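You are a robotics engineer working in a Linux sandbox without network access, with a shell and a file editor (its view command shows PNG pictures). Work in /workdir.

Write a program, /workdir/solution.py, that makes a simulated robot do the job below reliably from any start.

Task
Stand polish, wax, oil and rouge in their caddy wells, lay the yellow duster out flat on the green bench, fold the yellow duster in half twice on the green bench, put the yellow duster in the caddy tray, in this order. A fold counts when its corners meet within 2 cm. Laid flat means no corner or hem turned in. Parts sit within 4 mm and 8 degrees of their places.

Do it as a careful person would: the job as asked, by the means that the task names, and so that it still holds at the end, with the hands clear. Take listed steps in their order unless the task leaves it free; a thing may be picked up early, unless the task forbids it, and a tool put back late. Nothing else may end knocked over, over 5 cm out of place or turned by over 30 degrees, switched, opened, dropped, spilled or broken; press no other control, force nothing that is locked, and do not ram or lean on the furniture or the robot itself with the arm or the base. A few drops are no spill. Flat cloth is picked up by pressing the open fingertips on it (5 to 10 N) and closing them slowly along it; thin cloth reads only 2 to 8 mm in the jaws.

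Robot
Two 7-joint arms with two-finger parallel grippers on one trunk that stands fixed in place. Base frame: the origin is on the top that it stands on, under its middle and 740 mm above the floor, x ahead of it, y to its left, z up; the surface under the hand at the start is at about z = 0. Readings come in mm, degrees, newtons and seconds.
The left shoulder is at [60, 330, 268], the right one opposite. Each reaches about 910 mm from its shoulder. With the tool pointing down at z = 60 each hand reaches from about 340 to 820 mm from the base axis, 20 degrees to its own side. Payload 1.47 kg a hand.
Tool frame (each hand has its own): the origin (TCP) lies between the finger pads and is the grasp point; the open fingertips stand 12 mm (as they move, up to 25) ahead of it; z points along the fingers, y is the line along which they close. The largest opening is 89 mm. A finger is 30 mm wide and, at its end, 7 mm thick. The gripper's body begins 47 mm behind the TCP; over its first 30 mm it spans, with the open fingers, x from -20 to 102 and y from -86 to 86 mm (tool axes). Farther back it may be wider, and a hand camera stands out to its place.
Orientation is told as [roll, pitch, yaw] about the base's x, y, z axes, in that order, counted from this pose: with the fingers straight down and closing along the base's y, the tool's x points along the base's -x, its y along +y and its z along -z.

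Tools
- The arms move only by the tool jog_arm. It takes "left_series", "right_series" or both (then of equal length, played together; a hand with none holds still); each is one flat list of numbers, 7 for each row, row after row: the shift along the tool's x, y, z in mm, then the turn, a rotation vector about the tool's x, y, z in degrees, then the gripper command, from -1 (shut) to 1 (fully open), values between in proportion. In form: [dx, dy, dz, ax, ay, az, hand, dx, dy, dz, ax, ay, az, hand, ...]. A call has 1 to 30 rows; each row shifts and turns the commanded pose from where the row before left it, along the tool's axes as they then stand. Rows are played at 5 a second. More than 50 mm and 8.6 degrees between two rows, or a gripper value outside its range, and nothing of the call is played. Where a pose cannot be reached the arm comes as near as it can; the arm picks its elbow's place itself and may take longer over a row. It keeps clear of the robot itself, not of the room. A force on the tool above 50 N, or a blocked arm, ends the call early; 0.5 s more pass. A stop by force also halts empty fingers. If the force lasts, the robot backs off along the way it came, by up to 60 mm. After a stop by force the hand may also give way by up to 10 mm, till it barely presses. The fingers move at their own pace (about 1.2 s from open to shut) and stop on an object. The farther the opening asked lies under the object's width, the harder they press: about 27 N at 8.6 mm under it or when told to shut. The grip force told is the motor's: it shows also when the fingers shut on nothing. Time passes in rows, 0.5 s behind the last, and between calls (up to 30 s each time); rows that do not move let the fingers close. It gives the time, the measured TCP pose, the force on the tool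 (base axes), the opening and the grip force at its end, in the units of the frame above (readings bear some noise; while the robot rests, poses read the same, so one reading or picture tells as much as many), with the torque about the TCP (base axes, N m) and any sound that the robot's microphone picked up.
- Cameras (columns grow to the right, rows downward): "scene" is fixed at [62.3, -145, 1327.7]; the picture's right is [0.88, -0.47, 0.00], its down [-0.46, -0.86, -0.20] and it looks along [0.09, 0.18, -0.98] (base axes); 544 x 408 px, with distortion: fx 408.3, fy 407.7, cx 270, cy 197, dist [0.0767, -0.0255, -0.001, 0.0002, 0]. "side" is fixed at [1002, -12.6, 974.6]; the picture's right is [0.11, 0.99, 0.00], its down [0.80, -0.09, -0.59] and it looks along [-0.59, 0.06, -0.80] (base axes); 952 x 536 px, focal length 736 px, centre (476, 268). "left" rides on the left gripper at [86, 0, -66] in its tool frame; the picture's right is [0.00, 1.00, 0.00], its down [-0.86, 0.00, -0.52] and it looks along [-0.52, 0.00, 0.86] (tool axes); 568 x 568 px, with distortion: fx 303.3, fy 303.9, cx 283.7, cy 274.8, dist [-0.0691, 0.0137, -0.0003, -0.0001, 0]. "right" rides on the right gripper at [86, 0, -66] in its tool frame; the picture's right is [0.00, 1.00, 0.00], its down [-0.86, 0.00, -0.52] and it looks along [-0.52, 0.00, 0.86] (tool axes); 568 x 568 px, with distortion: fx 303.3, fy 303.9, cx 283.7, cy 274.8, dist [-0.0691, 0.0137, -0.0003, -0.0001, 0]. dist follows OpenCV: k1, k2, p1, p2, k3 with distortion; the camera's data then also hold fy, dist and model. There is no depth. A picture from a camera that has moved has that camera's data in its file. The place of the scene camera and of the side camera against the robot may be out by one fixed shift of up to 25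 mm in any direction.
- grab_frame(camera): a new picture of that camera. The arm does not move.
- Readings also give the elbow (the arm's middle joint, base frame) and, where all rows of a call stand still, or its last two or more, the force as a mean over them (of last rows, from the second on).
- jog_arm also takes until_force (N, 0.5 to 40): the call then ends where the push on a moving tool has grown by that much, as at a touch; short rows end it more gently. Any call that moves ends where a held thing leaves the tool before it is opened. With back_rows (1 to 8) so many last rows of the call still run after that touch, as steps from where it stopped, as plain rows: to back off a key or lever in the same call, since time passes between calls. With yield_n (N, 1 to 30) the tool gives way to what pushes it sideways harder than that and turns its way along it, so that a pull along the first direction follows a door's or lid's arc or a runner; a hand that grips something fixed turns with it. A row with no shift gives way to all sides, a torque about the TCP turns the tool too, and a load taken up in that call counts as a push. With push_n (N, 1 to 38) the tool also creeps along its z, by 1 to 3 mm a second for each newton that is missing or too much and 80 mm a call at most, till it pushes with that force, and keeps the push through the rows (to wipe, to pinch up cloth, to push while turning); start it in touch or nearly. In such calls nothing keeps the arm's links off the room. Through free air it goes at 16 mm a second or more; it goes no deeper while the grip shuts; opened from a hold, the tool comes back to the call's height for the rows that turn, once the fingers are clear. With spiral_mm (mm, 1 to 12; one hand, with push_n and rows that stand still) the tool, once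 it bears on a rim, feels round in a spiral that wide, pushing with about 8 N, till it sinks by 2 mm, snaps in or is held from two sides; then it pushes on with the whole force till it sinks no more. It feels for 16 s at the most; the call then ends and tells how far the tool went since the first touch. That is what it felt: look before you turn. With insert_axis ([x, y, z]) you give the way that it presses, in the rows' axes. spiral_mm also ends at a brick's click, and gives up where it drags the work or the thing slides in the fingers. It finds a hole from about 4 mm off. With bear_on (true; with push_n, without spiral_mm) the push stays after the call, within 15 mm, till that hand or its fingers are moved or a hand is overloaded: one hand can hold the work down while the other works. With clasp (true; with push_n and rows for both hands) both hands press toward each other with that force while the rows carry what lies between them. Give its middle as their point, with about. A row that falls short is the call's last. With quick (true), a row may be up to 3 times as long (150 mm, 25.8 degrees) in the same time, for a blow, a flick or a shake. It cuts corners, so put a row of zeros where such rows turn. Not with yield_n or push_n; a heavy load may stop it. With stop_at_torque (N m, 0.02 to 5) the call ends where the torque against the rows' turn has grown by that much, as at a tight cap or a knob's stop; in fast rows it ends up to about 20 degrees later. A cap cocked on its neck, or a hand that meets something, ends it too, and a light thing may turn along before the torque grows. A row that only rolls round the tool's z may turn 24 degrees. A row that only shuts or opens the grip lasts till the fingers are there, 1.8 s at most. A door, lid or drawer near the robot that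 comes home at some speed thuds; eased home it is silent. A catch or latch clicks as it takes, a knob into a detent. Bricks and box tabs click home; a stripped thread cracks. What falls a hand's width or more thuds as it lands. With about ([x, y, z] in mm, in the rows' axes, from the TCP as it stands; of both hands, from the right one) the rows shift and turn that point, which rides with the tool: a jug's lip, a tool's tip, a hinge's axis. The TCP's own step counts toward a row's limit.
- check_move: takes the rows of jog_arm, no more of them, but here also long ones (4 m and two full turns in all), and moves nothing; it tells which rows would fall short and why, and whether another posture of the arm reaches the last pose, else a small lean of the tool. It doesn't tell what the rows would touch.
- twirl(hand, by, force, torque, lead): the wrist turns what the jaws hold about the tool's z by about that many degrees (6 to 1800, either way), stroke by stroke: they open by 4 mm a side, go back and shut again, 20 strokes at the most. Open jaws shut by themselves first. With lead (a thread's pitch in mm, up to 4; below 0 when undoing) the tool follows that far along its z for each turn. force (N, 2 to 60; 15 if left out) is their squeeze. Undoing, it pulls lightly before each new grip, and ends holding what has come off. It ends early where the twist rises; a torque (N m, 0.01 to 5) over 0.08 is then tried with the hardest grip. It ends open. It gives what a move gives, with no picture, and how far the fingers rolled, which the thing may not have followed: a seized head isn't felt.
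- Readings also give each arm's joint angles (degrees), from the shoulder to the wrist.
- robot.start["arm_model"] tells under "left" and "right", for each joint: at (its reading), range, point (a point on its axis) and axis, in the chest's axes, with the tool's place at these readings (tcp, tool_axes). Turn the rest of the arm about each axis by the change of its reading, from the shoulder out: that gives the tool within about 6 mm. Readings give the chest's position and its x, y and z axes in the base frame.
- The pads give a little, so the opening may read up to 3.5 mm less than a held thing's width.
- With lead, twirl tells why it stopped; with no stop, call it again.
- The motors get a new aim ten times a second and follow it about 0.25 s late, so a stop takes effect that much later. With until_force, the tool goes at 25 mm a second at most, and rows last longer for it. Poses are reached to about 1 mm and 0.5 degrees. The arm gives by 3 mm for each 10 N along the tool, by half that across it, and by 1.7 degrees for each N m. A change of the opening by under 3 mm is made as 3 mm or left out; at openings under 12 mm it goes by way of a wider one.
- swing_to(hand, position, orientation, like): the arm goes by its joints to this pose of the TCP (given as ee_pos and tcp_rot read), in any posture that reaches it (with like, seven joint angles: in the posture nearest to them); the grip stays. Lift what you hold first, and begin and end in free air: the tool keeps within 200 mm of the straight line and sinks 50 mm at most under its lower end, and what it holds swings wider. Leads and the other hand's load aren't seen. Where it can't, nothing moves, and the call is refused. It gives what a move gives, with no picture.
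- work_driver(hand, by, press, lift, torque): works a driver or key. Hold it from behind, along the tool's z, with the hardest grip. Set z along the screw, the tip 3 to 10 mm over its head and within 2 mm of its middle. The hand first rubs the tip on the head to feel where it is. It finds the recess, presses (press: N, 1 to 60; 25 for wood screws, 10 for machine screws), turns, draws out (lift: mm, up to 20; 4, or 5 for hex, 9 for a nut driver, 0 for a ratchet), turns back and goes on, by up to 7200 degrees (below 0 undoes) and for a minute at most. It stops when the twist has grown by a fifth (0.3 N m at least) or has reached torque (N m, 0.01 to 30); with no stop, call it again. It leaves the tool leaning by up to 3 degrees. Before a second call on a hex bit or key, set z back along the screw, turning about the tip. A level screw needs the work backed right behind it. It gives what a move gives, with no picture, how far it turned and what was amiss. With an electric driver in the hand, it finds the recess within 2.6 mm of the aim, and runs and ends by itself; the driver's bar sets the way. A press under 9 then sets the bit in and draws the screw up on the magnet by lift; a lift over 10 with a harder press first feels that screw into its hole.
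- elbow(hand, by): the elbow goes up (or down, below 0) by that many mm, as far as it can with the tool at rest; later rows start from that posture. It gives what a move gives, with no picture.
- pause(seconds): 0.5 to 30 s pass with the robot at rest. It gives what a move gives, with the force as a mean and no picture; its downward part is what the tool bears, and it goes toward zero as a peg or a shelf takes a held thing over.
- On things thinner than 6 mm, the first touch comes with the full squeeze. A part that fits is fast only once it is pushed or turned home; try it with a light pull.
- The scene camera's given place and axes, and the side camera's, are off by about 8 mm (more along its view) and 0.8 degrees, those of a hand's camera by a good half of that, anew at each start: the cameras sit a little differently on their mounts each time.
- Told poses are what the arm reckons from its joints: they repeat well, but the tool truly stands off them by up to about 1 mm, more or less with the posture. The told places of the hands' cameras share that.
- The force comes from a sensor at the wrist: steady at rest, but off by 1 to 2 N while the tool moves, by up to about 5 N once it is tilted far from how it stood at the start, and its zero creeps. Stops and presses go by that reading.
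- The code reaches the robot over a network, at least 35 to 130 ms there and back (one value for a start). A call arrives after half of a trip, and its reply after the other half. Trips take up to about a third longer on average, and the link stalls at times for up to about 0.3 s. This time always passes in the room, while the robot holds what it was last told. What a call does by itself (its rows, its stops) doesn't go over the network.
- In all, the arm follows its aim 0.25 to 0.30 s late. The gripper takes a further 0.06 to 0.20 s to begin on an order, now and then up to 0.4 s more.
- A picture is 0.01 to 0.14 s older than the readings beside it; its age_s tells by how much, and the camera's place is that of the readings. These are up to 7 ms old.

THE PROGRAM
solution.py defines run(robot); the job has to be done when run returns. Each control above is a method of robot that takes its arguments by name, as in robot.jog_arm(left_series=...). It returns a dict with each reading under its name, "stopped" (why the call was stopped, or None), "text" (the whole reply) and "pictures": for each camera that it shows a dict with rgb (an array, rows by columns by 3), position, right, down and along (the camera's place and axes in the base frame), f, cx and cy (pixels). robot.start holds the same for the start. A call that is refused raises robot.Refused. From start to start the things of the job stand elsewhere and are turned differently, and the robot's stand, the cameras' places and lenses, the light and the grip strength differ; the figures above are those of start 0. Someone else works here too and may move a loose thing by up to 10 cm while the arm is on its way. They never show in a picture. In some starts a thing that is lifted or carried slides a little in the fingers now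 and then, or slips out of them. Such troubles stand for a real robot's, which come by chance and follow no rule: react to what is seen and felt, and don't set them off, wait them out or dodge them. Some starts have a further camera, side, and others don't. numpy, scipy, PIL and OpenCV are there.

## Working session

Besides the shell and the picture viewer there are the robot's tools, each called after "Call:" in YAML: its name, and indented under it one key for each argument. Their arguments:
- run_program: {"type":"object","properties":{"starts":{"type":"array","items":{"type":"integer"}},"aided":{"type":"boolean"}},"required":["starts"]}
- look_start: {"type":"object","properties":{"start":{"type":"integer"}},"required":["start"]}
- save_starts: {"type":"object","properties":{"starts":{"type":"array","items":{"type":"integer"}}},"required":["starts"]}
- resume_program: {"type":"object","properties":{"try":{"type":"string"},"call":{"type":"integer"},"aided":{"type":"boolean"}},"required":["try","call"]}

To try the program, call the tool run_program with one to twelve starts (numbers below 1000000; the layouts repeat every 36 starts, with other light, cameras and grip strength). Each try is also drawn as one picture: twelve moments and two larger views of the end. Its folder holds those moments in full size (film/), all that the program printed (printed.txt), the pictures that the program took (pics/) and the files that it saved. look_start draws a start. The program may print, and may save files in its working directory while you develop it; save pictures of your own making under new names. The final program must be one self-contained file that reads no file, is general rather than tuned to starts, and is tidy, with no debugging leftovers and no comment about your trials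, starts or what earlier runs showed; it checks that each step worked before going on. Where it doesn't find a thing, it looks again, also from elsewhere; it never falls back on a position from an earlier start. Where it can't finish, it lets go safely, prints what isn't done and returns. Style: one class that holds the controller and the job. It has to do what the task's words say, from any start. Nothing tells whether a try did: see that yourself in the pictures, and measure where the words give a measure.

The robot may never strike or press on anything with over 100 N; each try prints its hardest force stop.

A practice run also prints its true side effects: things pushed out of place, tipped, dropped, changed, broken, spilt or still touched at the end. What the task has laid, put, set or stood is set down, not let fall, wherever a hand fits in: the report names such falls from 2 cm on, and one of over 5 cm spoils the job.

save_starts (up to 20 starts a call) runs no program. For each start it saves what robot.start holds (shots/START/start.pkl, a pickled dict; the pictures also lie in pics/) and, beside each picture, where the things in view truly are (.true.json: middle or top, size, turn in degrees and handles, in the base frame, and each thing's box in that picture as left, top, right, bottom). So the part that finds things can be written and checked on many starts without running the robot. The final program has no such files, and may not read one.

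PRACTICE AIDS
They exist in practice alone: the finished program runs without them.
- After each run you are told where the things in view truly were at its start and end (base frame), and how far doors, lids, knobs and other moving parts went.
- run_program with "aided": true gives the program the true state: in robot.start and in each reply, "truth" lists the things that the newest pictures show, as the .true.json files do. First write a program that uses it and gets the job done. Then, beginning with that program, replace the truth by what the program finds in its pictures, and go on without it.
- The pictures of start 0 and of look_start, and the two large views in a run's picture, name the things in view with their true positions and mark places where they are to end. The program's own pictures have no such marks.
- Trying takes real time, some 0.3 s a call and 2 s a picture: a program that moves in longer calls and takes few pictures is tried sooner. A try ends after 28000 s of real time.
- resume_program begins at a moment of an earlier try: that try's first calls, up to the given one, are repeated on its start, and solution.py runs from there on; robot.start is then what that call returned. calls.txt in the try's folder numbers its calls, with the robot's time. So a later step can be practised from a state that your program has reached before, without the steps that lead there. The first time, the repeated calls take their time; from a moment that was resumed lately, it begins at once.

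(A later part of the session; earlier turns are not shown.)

View /workdir/viz/n2.png

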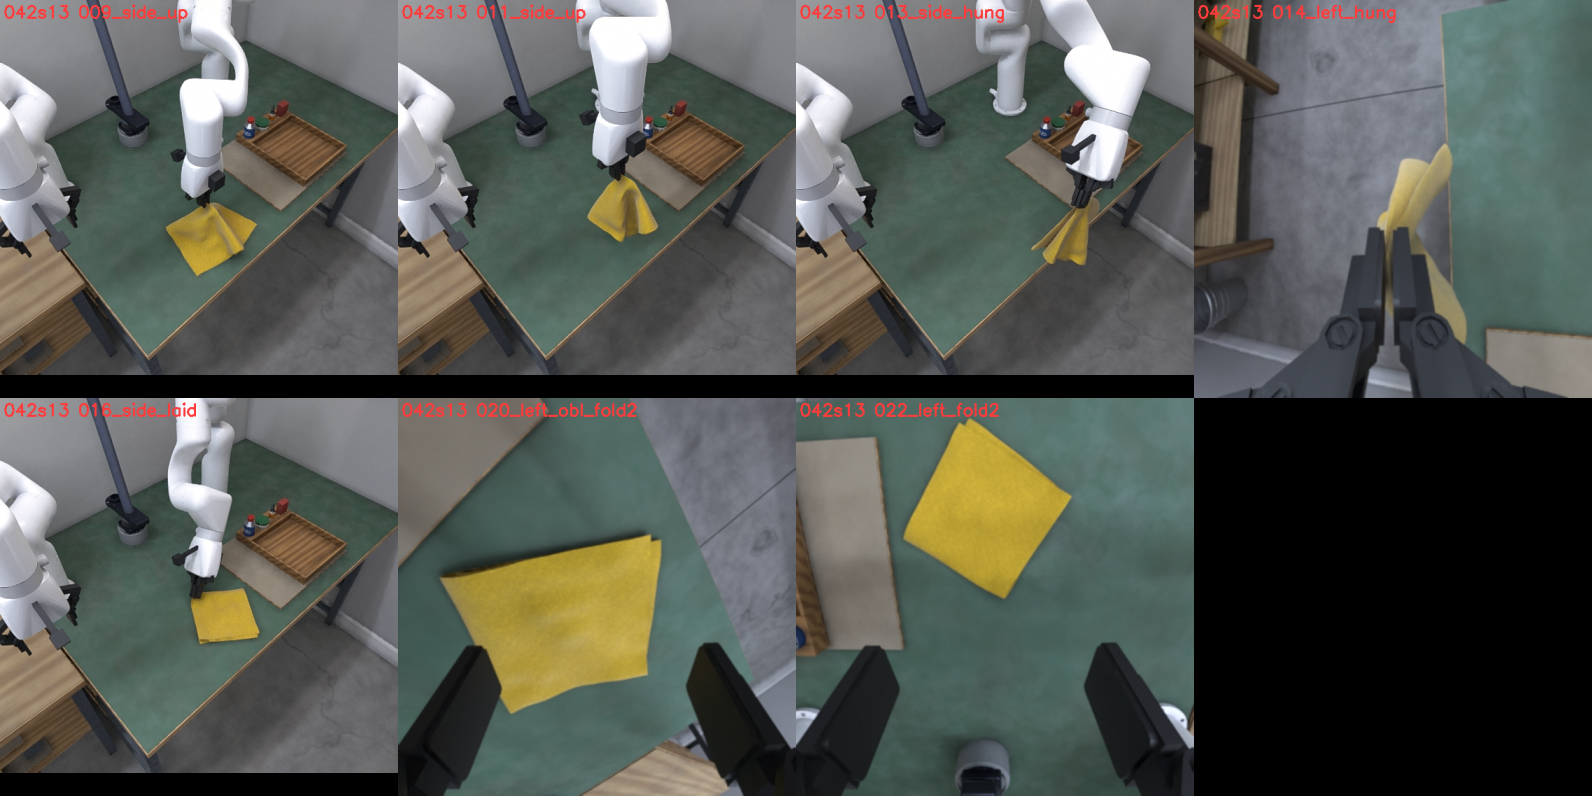

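```bash
cd /workdir; ls src exp dev; wc -l src/*; cat build.sh; ls runs | tail -5; ls runs/044_start13
```

```text
dev:
a.py
cadmove.py
closeups.py
common.py
dry.py
dry2.py
dry3.py
dry4.py
dry5.py
dry6.py
dry7.py
ed.py
load_sol.py
looks.py
m005.pkl
mkres.py
mounts.pkl
over.py
pics.py
pk.py
posture.py
recs.py
rough.py
rough2.py
seq.py
t_cal.py
t_cal2.py
t_col.py
t_corner.py
t_elbow.py
t_feat.py
t_hover.py
t_items.py
t_lid.py
t_miss.py
t_over.py
t_paint.py
t_prof.py
t_see.py
t_surv.py
t_tip.py
t_yel.py
tipped.py
vis.py

exp:
b_motion_021.py
base.py
c_vision_old.py
cloth.py
d_parts_022.py
e1.py
e2.py
e3.py
e4.py
e_cloth_016.py
e_cloth_021.py
e_cloth_022.py
e_cloth_027.py
e_cloth_030.py
e_cloth_031.py
e_cloth_032.py
e_cloth_033.py
e_cloth_old.py
queue.txt
rough.pkl
solution_022.py
src_025
src_036
src_041
tipped.pkl

src:
a_head.py
b_motion.py
c2_parts.py
c_vision.py
d_parts.py
dev.py
e_cloth.py
f_run.py
x1.py
x2.py
x3.py
x4.py
x5.py
x6.py
x7.py
x8.py
xb.py
xn.py
xo.py
xr.py
xs.py
    92 src/a_head.py
   198 src/b_motion.py
   143 src/c2_parts.py
   247 src/c_vision.py
   303 src/d_parts.py
    33 src/dev.py
   476 src/e_cloth.py
     5 src/f_run.py
    27 src/x1.py
    42 src/x2.py
    89 src/x3.py
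    30 src/x4.py
    28 src/x5.py
    11 src/x6.py
    34 src/x7.py
    11 src/x8.py
    34 src/xb.py
    22 src/xn.py
     8 src/xo.py
    17 src/xr.py
     1 src/xs.py
  1851 total
#!/bin/bash
cd /workdir; out=""; for p in "$@"; do out="$out src/$p.py"; done; cat $out > solution.py; python3 -c "import ast;ast.parse(open('/workdir/solution.py').read())"
041_start51
041_start52
042_start13
043_start52
044_start13
calls.txt
film
film.png
log.txt
moves.txt
p010_side_hung.pkl
p015_left_obl_fold2.pkl
p017_left_fold2.pkl
pics
printed.txt
solution.py
```

```bash
cd /workdir; cat src/e_cloth.py
```

```text
    # ---------------------------------------------------------------- handling cloth

    def measure_bench(self):
        """Find the bench's far edge, the board's edge, and the place for the duster between them."""
        self.mark("bench")
        view = self.look_from([400, 20, 560], [400, -80, 0], 180)
        xs, ys = np.arange(280, 720), np.arange(-250, 260)
        colours = self.plan_view(view, xs, ys, 0)
        green = np.sign(colours[..., 1] - 1.22 * colours[..., 0]) * (self.yellowness(colours) < 0.3)
        self.brink = xs[0] + np.median(np.argmax(np.cumsum(green[:, :300], 0), 0))
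        self.board_edge = ys[0] + np.median(np.argmax(np.cumsum(green[:240], 1), 1))
        self.spot = np.array([self.brink - 14, self.board_edge - 35]) - DUSTER / 2
        self.note("bench", self.brink, self.board_edge)

    def look_at_duster(self):
        """A picture from above and the duster's outline in it; it looks from elsewhere if need be."""
        x, y = self.spot
        for eye, target in (([x - 15, y + 100], [x - 15, y]), ([x, self.caddy[1] - 40], [x, self.caddy[1] - 40]),
                            ([x - 60, y + 60], [x - 100, y - 200])):
            view = self.look_from([*eye, 560], [*target, 0], 180)
            ring = self.outline(view)
            if ring is not None and ring[:, 1].mean() < target[1] + 260:
                self.straighten("right")
                return view, ring
        self.rounds -= 15
        raise Hitch("the duster is nowhere to be seen")

    def floor_at(self, place):
        local = (place - self.caddy[:2]) @ rot([0, 0, self.caddy[2]])[:2, :2]
        return CADDY_FLOOR if np.all(np.abs(local) < CADDY_HALF) else 0.0

    def can_pinch(self, hand, place, yaw, width):
        point = np.array([*place, FINGERTIP + 2 + self.floor_at(place)])
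        fingers = place + np.outer([-1, 1], across(toward(yaw))) * (width / 2 + 4)
        spread = 15 * abs(toward(yaw)[1]) + 6
        astride = fingers[:, 1].min() - spread < self.board_edge < fingers[:, 1].max() + spread
        return (self.can_reach(hand, point, tool(yaw)) and abs(self.roll_at(hand, point, tool(yaw))) < 165
                and fingers[:, 0].max() < self.brink - 2 and not astride
                and self.clearance(point, tool(yaw), width, self.obstacles(self.poses)) > 8)

    def press(self, grips, width, push):
        """Press the fingertips on the cloth; grips are (place, yaw)."""
        floor = {hand: self.floor_at(place) for hand, (place, _) in grips.items()}
        self.move({hand: [(self.off_wall(hand, [*place, 130 + 3 * floor[hand]], tool(yaw)), tool(yaw), width)]
                   for hand, (place, yaw) in grips.items()})
        for hand in grips:
            self.straighten(hand)
        self.move({hand: [([*place, floor[hand] + 68],), ([*place, floor[hand] + 48],)] for hand, (place, _) in grips.items()})
        self.move({hand: [([*place, floor[hand] + fingertip(width) + 5],)] for hand, (place, _) in grips.items()}, step=4, until_force=6)
        self.move({hand: [(None, None, None, 3)] for hand in grips}, push_n=push)

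    def pinch(self, grips, width):
        """Press the open fingertips on the cloth, shut them and lift a little."""
        self.press(grips, width, 9)
        if self.move({hand: [(None, None, 0, 6), (None, None, None, 3)] for hand in grips}, push_n=9):
            self.move({hand: [(None, None, 0, 5)] for hand in grips}, push_n=9)
        self.note("pinched", [(hand, self.pos(hand), self.force(hand), self.opening(hand)) for hand in grips])
        self.check_hold(grips)
        self.move({hand: [(self.pos(hand) + 35 * UP,)] for hand in grips}, yield_n=30)
        self.note("lifted", [self.opening(hand) for hand in grips])
        self.check_hold(grips)

    def lift_off(self, hands):
        self.move({hand: [([*self.pos(hand)[:2], 90],)] for hand in hands}, yield_n=30)

    def check_hold(self, hands):
        for hand in hands:
            if not self.has_cloth(hand):
                raise Hitch(f"the {hand} hand has no proper hold of the duster")

    def let_go(self):
        """Set down whatever cloth the hands have, well on the bench, and take them up."""
        holding = [hand for hand in HANDS if self.has_cloth(hand)]
        self.grip.update({hand: 2.0 for hand in HANDS if self.grip[hand] == 0 and hand not in holding})
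        if holding:
            middle = np.mean([self.pos(hand) for hand in holding], 0)
            shift = np.array([min(420 - middle[0], 0), 0, 0]) * (middle[2] > 80 or self.overboard)
            heights = [330] * self.overboard + [min(middle[2], 150)]
            self.move({hand: [(self.off_wall(hand, [*(self.pos(hand) + shift)[:2], z], self.ori(hand)),) for z in heights] for hand in holding})
            self.move({hand: [([*self.pos(hand)[:2], FINGERTIP + 16],)] for hand in holding}, step=5, until_force=5)
        self.overboard = False
        self.grip.update({hand: max(self.grip[hand], 2.0) for hand in HANDS})
        self.move({hand: [(None, None, 50, 4)] for hand in HANDS}, yield_n=30)
        self.move({hand: [(self.off_wall(hand, [*self.pos(hand)[:2], max(self.pos(hand)[2], 170)], self.ori(hand)),)] for hand in HANDS},
                  yield_n=30)
        for hand in HANDS:
            self.untangle(hand)

    def carry(self, stages, twist, tilt=0, step=25.0):
        """Move the hands as the ends of a bar.

        A stage is (middle, heading from the right hand to the left, gap, lean toward +x, opening, rows);
        twist is each hand's yaw against the bar, and tilt swings its fingertips toward its camera.
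        """
        paths = {hand: [] for hand in twist}
        for stage in stages:
            middle, angle, gap, lean, width, rows = (*stage, None, None, None)[:6]
            for hand in twist:
                point = middle + np.r_[toward(angle), 0] * SIDE_OF[hand] * gap / 2
                paths[hand].append((point, tool(angle + twist[hand], (lean or 0, 0)) @ rot([0, tilt, 0]), width, rows))
        self.move(paths, step=step)

    def bar(self):
        span = self.pos("left") - self.pos("right")
        return (self.pos("left") + self.pos("right")) / 2, (heading(span) + 90) % 360 - 90, np.linalg.norm(span)

    def swing_bar(self, middle, angle, gap, twist):
        """Take the hands to another place and heading without their coming nearer to each other."""
        start, turn, _ = self.bar()
        stages = []
        for share in np.linspace(0, 1, 2 + int(abs(angle - turn) // 20))[1:]:
            point, now = start + share * (middle - start), turn + share * (angle - turn)
            for hand in HANDS:
                end = point + np.r_[toward(now), 0] * SIDE_OF[hand] * gap / 2
                point += self.off_wall(hand, end, tool(now + twist[hand])) - end
            stages.append((point, now, gap))
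        self.carry(stages, twist, step=35)

    # ---------------------------------------------------------------- laying it flat

    @staticmethod
    def corner_grip(ring, tip, partner, width, least=14):
        """The place nearest to a tip where both fingers, closing across the line to the partner, stand on cloth."""
        along, contour = unit(partner - tip), ring.astype(np.float32)

        def cost(offset):
            fingers = tip + offset[0] * along + np.outer(offset[1] + np.array([-1, 1]) * (width / 2 + 3), across(along))
            depth = min(cv2.pointPolygonTest(contour, tuple(map(float, finger)), True) for finger in fingers)
            return offset[0] + 0.7 * abs(offset[1]) + 3 * max(4 - depth, 0)

        ahead, aside = min(((ahead, aside) for ahead in range(least, 58, 4) for aside in range(-42, 43, 2)), key=cost)
        return tip + ahead * along + aside * across(along)

    def twist_for(self, places, width):
        """Yaws against the bar with which both hands can pinch at these places and swing it level, or None."""
        span = places["left"] - places["right"]
        angle = (heading(span) + 90) % 360 - 90
        for twists, least in (((180, 0), 150), ((0, 0), 190), ((180, 180), 190), ((0, 180), 270)):
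            twist = dict(zip(HANDS, twists))
            rolls = [[self.roll_at(hand, np.array([*place, 100]), tool(turn + twist[hand]))
                      for place, turn in ((places[hand], angle), (self.spot + [0, 150 * SIDE_OF[hand]], 90))] for hand in HANDS]
            if np.linalg.norm(span) > least and np.abs(np.diff(rolls)).max() < 160 and all(
                    self.can_pinch(hand, places[hand], angle + twist[hand], width) for hand in HANDS):
                return twist
        return None

    def best_pair(self, ring, tips, tried, width):
        """Where to pinch the two tips most likely to be the ends of one hem, and the twist; or None."""
        pairs = []
        for left in tips:
            for right in tips:
                span = left["place"] - right["place"]
                chord, slant = np.linalg.norm(span), abs((heading(span) + 90) % 360 - 180)
                if chord < 185 or slant > (105 if chord > 280 and span[0] > 0 else 72):
                    continue
                steps = (left["index"] - right["index"]) % len(ring)
                way = 2.0 * min(steps, len(ring) - steps)
                straight = np.exp(-(((way - chord) / 30) ** 2))
                stale = sum(np.linalg.norm(tip["place"] - place) < 60 for tip in (left, right) for place in tried)
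                worth = (left["odds"] + right["odds"] + straight * (0.5 + 1.5 * np.exp(-(((way - DUSTER) / 12) ** 2)))
                         - 0.9 * (chord > DUSTER + 20) - 0.3 * stale - 0.002 * slant + self.rng.uniform(0, 0.2))
                pairs.append((worth, left["place"], right["place"]))
        self.note("tips", [(t["place"], round(t["odds"], 2)) for t in tips])
        for worth, left, right in sorted(pairs, key=lambda pair: -pair[0]):
            places = {"left": self.corner_grip(ring, left, right, width), "right": self.corner_grip(ring, right, left, width)}
            twist = self.twist_for(places, width)
            if twist:
                self.note("pair", worth, places, twist, "width", width)
                return places, twist
        return None

    def draw_out(self, ring, tips):
        """Hang the duster from one place and trail it across the bench."""
        x, y = self.spot
        grips = [(tip["place"] + unit(sum(tip["edges"])) * (BITE / 2 + 4), heading(sum(tip["edges"])) % 180 + 90)
                 for tip in sorted(tips, key=lambda tip: -tip["odds"] - self.rng.uniform(0, 0.3))]
        grips += [(point + unit(ring.mean(0) - point) * 40, yaw) for point in self.rng.permutation(ring)[:30] for yaw in (180, 90, 270)]
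        hands = HANDS[::-1] if ring[:, 1].mean() < self.board_edge - 50 else HANDS
        hand, place, yaw = next(((hand, *grip) for grip in grips for hand in hands if self.can_pinch(hand, *grip, BITE)), (None,) * 3)
        if hand is None:
            raise Hitch("no part of the duster can be reached")
        self.note("draw out", hand, place)
        self.move({other: [self.park(other)] for other in HANDS if other != hand})
        self.pinch({hand: (place, yaw)}, BITE)
        start, end = ([x - 20, -300], [x - 20, y + 140]) if hand == "right" else ([x - 20, y + 160], [x - 20, y - 120])
        self.go(hand, (self.off_wall(hand, [*place, 200], tool(yaw)),), ([*start, 470], tool(180)), step=35)
        self.check_hold([hand])
        self.go(hand, ([*np.add(start, end) / 2, 200],), ([*end, FINGERTIP + 10],), (None, None, BITE + 10, 4), ([*end, 150],), step=25)

    def hang_taut(self, places, twist, width):
        """Pinch the duster at both places, lift it and stretch it; returns the gap between the hands."""
        angle = heading(places["left"] - places["right"])
        self.pinch({hand: (places[hand], angle + twist[hand]) for hand in HANDS}, width)
        self.swing_bar(np.array([self.spot[0] - 30, self.spot[1], 370]), 90, max(self.bar()[2] - 10, 150), twist)
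        self.check_hold(HANDS)
        gap = self.bar()[2]
        self.move({hand: [(self.pos(hand) + [0, SIDE_OF[hand] * max(380 - gap, 2) / 2, 0],)] for hand in HANDS}, step=5, until_force=2.5)
        self.check_hold(HANDS)
        return self.bar()[2] - 6

    def lay_outward(self, gap, twist, length=None):
        """Trail the hanging duster away from the robot; returns where the hands let go.

        Given the length that it had, they go on toward the bench's edge, beyond which the pinched rim
        falls open, as far as leaves enough on the bench to hold the rest.
        """
        y, end = max(self.spot[1], gap / 2 - 252), self.brink - 80
        start = self.spot[0] - 185
        self.carry([([start, y, 350], 90, gap, -35), ([start, y, 345], 90, gap, -35, None, 4), ([start + 105, y, 290], 90, gap, -15),
                    ([end - 70, y, 75], 90, gap, 15), ([end, y, 38], 90, gap, 15)], twist)
        self.check_hold(HANDS)
        seen = None
        if length:
            self.mark("trail")
            seen = self.hem_to_brink(self.picture("scene"), y)
            end += np.clip(max(seen, length) - SAFE_LENGTH, 0, 100)
            self.carry([([end, y, 38], 90, gap, 15)], twist)
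        self.note("stretched", gap, "over", bool(length), [self.opening(h) for h in HANDS], "length", length, "seen", seen, "end", end - self.brink)
        self.carry([([end + 18, y, 40], 90, gap, 15, 36, 4), ([end + 18, y, 40], 90, gap, 15, None, 2),
                    ([end + 30, y, 80], 90, gap, 15), ([end, y, 150], 90, gap, 15)], twist)
        return [np.array([end + 15, y + side * (gap / 2 + 15)]) for side in (1, -1)]

    def by_hem(self, ring, width, last):
        """Lift a duster that lies roughly square by its near or its left hem and lay it anew; returns which, or None.

        What is turned in falls out if it hangs free, so the fuller hem is taken, and rather not the same twice.
        """
        corners, _, wavy = self.quadrangle(ring)
        if wavy > 50 or self.cover(ring) < 0.45:
            return None
        corners = np.roll(corners, -np.argmax((corners + np.roll(corners, -1, 0))[:, 1]), 0)
        blunt = np.linalg.norm(ring[:, None] - corners, axis=2).min(0)
        hems = {"left": [0, 1], "near": [1, 2]}
        length = {name: np.linalg.norm(np.subtract(*corners[ends])) for name, ends in hems.items()}
        worth = {name: length[name] - 2 * blunt[ends].sum() - 25 * last[-2:].count(name) + self.rng.uniform(0, 15) for name, ends in hems.items()}
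        name = max(hems, key=worth.get)
        places = {hand: self.corner_grip(ring, *corners[hems[name]][::SIDE_OF[hand]], width, 44 if length[name] > 270 else 14) for hand in HANDS}
        twist = self.twist_for(places, width)
        if not twist:
            return None
        self.note("pair", name, places, twist, "width", width, length, worth)
        gap = self.hang_taut(places, twist, width)
        sides = np.linalg.norm(corners - np.roll(corners, -1, 0), axis=1)
        self.lay_outward(gap, twist, sides[hems[name][1] % 2::2].min() if gap < 330 else None)
        return name

    def haul_in(self, ring):
        """Slide a duster that reaches over the bench's edge or the board to its place; returns the shift, or None."""
        if np.sum(ring[:, 0] > self.brink - 2) < 5 and (ring[:, 1].max() < self.board_edge - 4 or self.cover(ring) < 0.6):
            return None
        if ring[:, 1].min() > self.board_edge - 280:
            return None
        places = {hand: np.array([ring[np.abs(ring[:, 1] - y) < 15, 0].min() + 25, y])
                  for hand, y in (("left", min(ring[:, 1].max(), self.board_edge) - 48), ("right", ring[:, 1].min() + 48))}
        middle, span = (places["left"] + places["right"]) / 2, places["left"] - places["right"]
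        shift = self.spot - [DUSTER / 2 - 25, 0] - [middle[0], (ring[:, 1].min() + ring[:, 1].max()) / 2]
        shift = np.clip(shift, [max(-140, 232 - ring[:, 0].min()), -60], [0, 60])
        turn = rot([0, 0, np.clip(90 - heading(span), -15, 15)])[:2, :2]
        ends = {hand: middle + shift + turn @ (places[hand] - middle) for hand in HANDS}
        if span[1] < 180 or np.linalg.norm(shift) < 8 or not all(
                self.can_pinch(hand, at[hand], 180, 14) for hand in HANDS for at in (places, ends)):
            return None
        self.note("haul", places, shift)
        self.press({hand: (places[hand], 180) for hand in HANDS}, 14, 5)
        self.move({hand: [([*ends[hand], self.pos(hand)[2]],), (None, None, None, 2)] for hand in HANDS}, step=12, push_n=5)
        self.persist(self.lift_off, HANDS)
        return shift

    @staticmethod
    def cover(ring):
        return cv2.contourArea(ring.astype(np.float32)) / DUSTER**2

    def lies_flat(self, view, ring):
        corners, blunt, wavy = self.quadrangle(ring)
        sides, rough = np.linalg.norm(corners - np.roll(corners, 1, 0), axis=1), self.roughness(view, ring, 1.5)
        self.note("flat?", corners, sides, "blunt", blunt, "wavy", wavy, "cover", 100 * self.cover(ring), "rough", rough)
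        on_bench = np.all(ring.max(0) < [self.brink + 6, self.board_edge + 2])
        return on_bench and self.cover(ring) > 1 and max(DUSTER - 4 - sides.min(), blunt - 10.5, wavy - 12, rough - 7.5) < self.leeway() / 4

    def leeway(self):
        """How much more is put up with as the tries run out."""
        return np.interp(self.rounds, (8, 35), (25, 0))

    def spread(self):
        """Lay the duster out flat; returns its outline."""
        tried, hems, covers = [], [], []
        while self.rounds > 0:
            self.rounds -= 1
            try:
                self.mark("look")
                view, ring = self.look_at_duster()
                for _ in range(2):
                    shift = self.haul_in(ring)
                    if shift is None:
                        break
                    tried = [place + shift for place in tried]
                    self.mark("hauled")
                    view, ring = self.look_at_duster()
                if self.lies_flat(view, ring):
                    return ring
                covers.append(self.cover(ring))
                stuck = len(covers) > 5 and max(covers[-5:]) < min(max(covers[:-5]) + 0.04, 0.75)
                width = self.rng.choice([BITE, BITE + 8])
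                hems.append(None if stuck else self.by_hem(ring, width, hems))
                if hems[-1]:
                    continue
                tips = self.tips(view, ring)
                pair = None if stuck or ring[:, 1].mean() > self.board_edge else self.best_pair(ring, tips, tried, width)
                if pair:
                    tried += pair[0].values()
                    tried = 2 * self.lay_outward(self.hang_taut(*pair, width), pair[1])
                else:
                    tried, covers = [], []
                    self.draw_out(ring, tips)
            except Hitch as hitch:
                self.note("HITCH", hitch)
                self.persist(self.let_go)
        raise Hitch("the duster would not lie flat")

    # ---------------------------------------------------------------- folding it

    @staticmethod
    def midline(corners, direction):
        """Ends of the outline's middle line that runs most nearly along direction: (left, right)."""
        middles = (corners + np.roll(corners, -1, 0)) / 2
        k = np.argmax((middles - np.roll(middles, 2, 0)) @ direction)
        return middles[k], middles[k - 2]

    def lay_folded(self, y, gap, twist, hang, tilt=0):
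        """Let down beyond the bench's edge what hangs so far below the hands, draw it in and let go.

        The edge strokes the layers together, where landing end on would turn their hems under.
        """
        out, end = self.brink + 26, self.brink - hang - 7
        self.check_hold(twist)
        self.overboard = True
        self.carry([([out, y, hang + 22], 90, gap, 16), ([out, y, hang + 22], 90, gap, 16, None, 4)], twist, tilt)
        self.snap("side", "hung")
        self.carry([([out, y, 80], 90, gap, 18), ([out - 60, y, 55], 90, gap, 18), ([end, y, 38], 90, gap, 20)], twist, tilt)
        self.check_hold(twist)
        self.overboard = False
        self.carry([([end - 10, y, 40], 90, gap, 20, 40, 4), ([end - 10, y, 40], 90, gap, 20, None, 2),
                    ([end - 10, y, 75], 90, gap, 20), ([end - 10, y, 130], 90, gap, 20)], twist, tilt)
        return np.array([end + 0.4 * hang, y])

    def check_fold(self, place, folds, floor=0.0):
        """Look at the folded duster; returns its corners if its layers lie on one another."""
        view = self.look_from([place[0] - 20, place[1] + 20 * (folds == 1), floor + (440, 330)[folds - 1]], [*place, floor], 180)
        ring = self.outline(view, floor + 4 * folds)
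        if ring is None:
            raise Hitch("the duster is not where it was laid")
        (corners, blunt, wavy), rough = self.quadrangle(ring), self.roughness(view, ring, floor + 4 * folds)
        excess = np.sort(np.linalg.norm(corners - np.roll(corners, 1, 0), axis=1)) - DUSTER / np.array([2, 2, folds, folds])
        self.note("folded", corners, "excess", excess, "blunt", blunt, "wavy", wavy, "rough", rough)
        self.untidy = max(-5 - excess.min(), excess.max() - (14, 11)[folds - 1], blunt - 13, wavy - 11, rough - (8, 20)[folds - 1])
        if self.untidy > self.leeway():
            raise Hitch("the duster's corners do not meet")
        return corners

    def fold_once(self, corners):
        """Lift the duster by its middle line, so that its halves hang together, and lay it down."""
        ends = self.midline(corners, toward(90))
        line, twist = unit(ends[0] - ends[1]), {"left": 180, "right": 0}
        self.pinch({hand: (end - SIDE_OF[hand] * 14 * line, heading(line) + twist[hand]) for hand, end in zip(HANDS, ends)}, 52)
        middle, angle, gap = self.bar()
        self.carry([([*middle[:2], 200], angle, gap)], twist)
        place = self.lay_folded(self.spot[1], gap, twist, 178)
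        self.mark("fold1")
        return self.check_fold(place, 1)

    def fold_again(self, corners):
        """Lift the strip by the middle of its crease, so that all four corners hang together, and lay it down."""
        crease, hems = self.midline(corners, toward(180))
        line, (tilt, width, inset) = unit(hems - crease), self.f2()
        self.pinch({"left": (crease + inset * line, heading(line))}, width)
        point, y = self.pos("left"), self.board_edge - 165
        self.go("left", (point + [20, 0, 80],), (point * [1, 1, 0] + [70, 0, 280],), step=20)
        self.carry([([520, y, 280], 90, 0)], {"left": 0}, tilt, step=20)
        place = self.lay_folded(y, 0, {"left": 0}, 243, tilt)
        self.mark("fold2")
        return self.check_fold(place, 2)

    # ---------------------------------------------------------------- putting it in the tray

    def slide_out(self, corners):
        """Turn the folded duster and slide it until its loose hems reach over the bench's edge; returns y of its four corners."""
        middle = corners.mean(0)
        diagonal = corners[np.argmax(corners[:, 0])] - middle
        half = np.linalg.norm(diagonal) / np.sqrt(2)
        self.press({"left": (middle, 135 + heading(diagonal))}, 80, 6)
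        goal = np.array([self.brink + 41 - half, self.board_edge - 150, self.pos("left")[2]])
        self.go("left", (None, tool(180), None, 6), (goal, None, None, 8), (None, None, None, 2), push_n=6)
        self.persist(self.lift_off, ["left"])
        self.snap("left", "slid")
        return goal[1] + half

    def take_corners(self, y):
        """Take the overhanging corners by their faces, the lower finger coming up from beneath them."""
        axes = rot([0, 0, -15]) @ tool(180, (0, -63))

        def at(back, height, width):
            """The pose by the lower fingertip."""
            tip = np.array([self.brink + 20, y - 40, height]) + back * np.r_[toward(75), 0]
            return tip + axes @ [0, width / 2, -fingertip(width)], axes, width

        self.go("left", ([self.brink + 30, y + 20, 150], axes, OPEN), at(55, 20, OPEN))
        self.straighten("left")
        if self.go("left", at(55, -50, OPEN), at(0, -50, OPEN), (*at(0, -25, 70), 3), (*at(4, 3, 40), 3), step=10, until_force=8):
            self.go("left", (self.pos("left") + [30, 30, 0],), step=10, yield_n=10)
            raise Hitch("the hand met something at the bench's edge")
        self.snap("left", "under")
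        self.go("left", (*at(4, 3, 0), 5), (None, None, None, 3))
        self.note("pinched", [("left", self.pos("left"), self.force("left"), self.opening("left"))])
        self.snap("left", "clamped")
        self.check_hold(["left"])

    def stow(self, corners):
        """Take the folded duster by its four corners and lay it in the tray."""
        self.persist(self.survey)
        self.take_corners(self.slide_out(corners))
        way, middle = toward(217 + self.caddy[2]), self.on_caddy(self.caddy, TRAY)[:2]
        tilt = rot([0, 28, 0])

        def at(x, y, height, lean):
            """The pose by the fingertips over the tray, with the duster's diagonal hanging from them."""
            axes = tool(heading(way) + 90, -lean * way) @ tilt
            return self.on_caddy(self.caddy, TRAY + [x, y], CADDY_FLOOR + height) - FINGERTIP * axes[:, 2], axes

        point = self.pos("left")
        self.go("left", (point + [-10, -10, 50],), ([*(point[:2] - 80), 250], tool(135) @ tilt), (point * [0, 1, 0] + [530, 0, 290],),
                at(70, 66, 245, 0), (None, None, None, 3), step=25)
        self.snap("side", "hung")
        self.snap("left", "hung")
        self.go("left", at(90, 86, 218, 5), at(85, 81, 195, 8), at(8, 22, 100, 15), at(-58, -27, 18, 15), step=15)
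        self.check_hold(["left"])
        self.snap("left", "laid")
        point = self.pos("left")
        self.grip["left"] = 2.0
        self.go("left", (point + [*(10 * way), 3], None, 28, 4), (None, None, None, 2), (point + [*(25 * way), 40],), (point + [*(35 * way), 120],), step=15)
        self.mark("stowed")
        corners = self.check_fold(middle, 2, CADDY_FLOOR)
        if np.any(np.abs((corners - middle) @ rot([0, 0, self.caddy[2]])[:2, :2]) > TRAY_HALF + 4):
            raise Hitch("the duster is not within the tray")

    # ---------------------------------------------------------------- the job

    def see_to_duster(self):
        """Spread, fold and stow the duster, beginning anew whenever a step comes out badly."""
        self.persist(self.measure_bench)
        while True:
            corners = self.quadrangle(self.spread())[0]
            self.note("FLAT")
            try:
                return self.stow(self.fold_again(self.fold_once(corners)))
            except Hitch as hitch:
                self.note("CYCLE HITCH", hitch)
                self.persist(self.let_go)

    def work(self):
        """Do the job; returns what is left undone."""
        undone = []
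        try:
            self.persist(self.fill_wells)
            self.see_to_duster()
            if self.untidy > 0:
                undone.append("the duster is in the tray, but its corners may not meet")
        except Hitch as hitch:
            undone.append(f"the duster is not folded in the tray: {hitch}")
        try:
            self.persist(self.let_go)
            poses = self.persist(self.find_parts, PARTS)
            undone += [f"the {name} is not in its well" for name in PARTS if not self.in_well(name, poses.get(name))]
            self.move({hand: [self.park(hand)] for hand in HANDS})
        except Hitch as hitch:
            undone.append(f"the parts could not be checked: {hitch}")
        return undone
```

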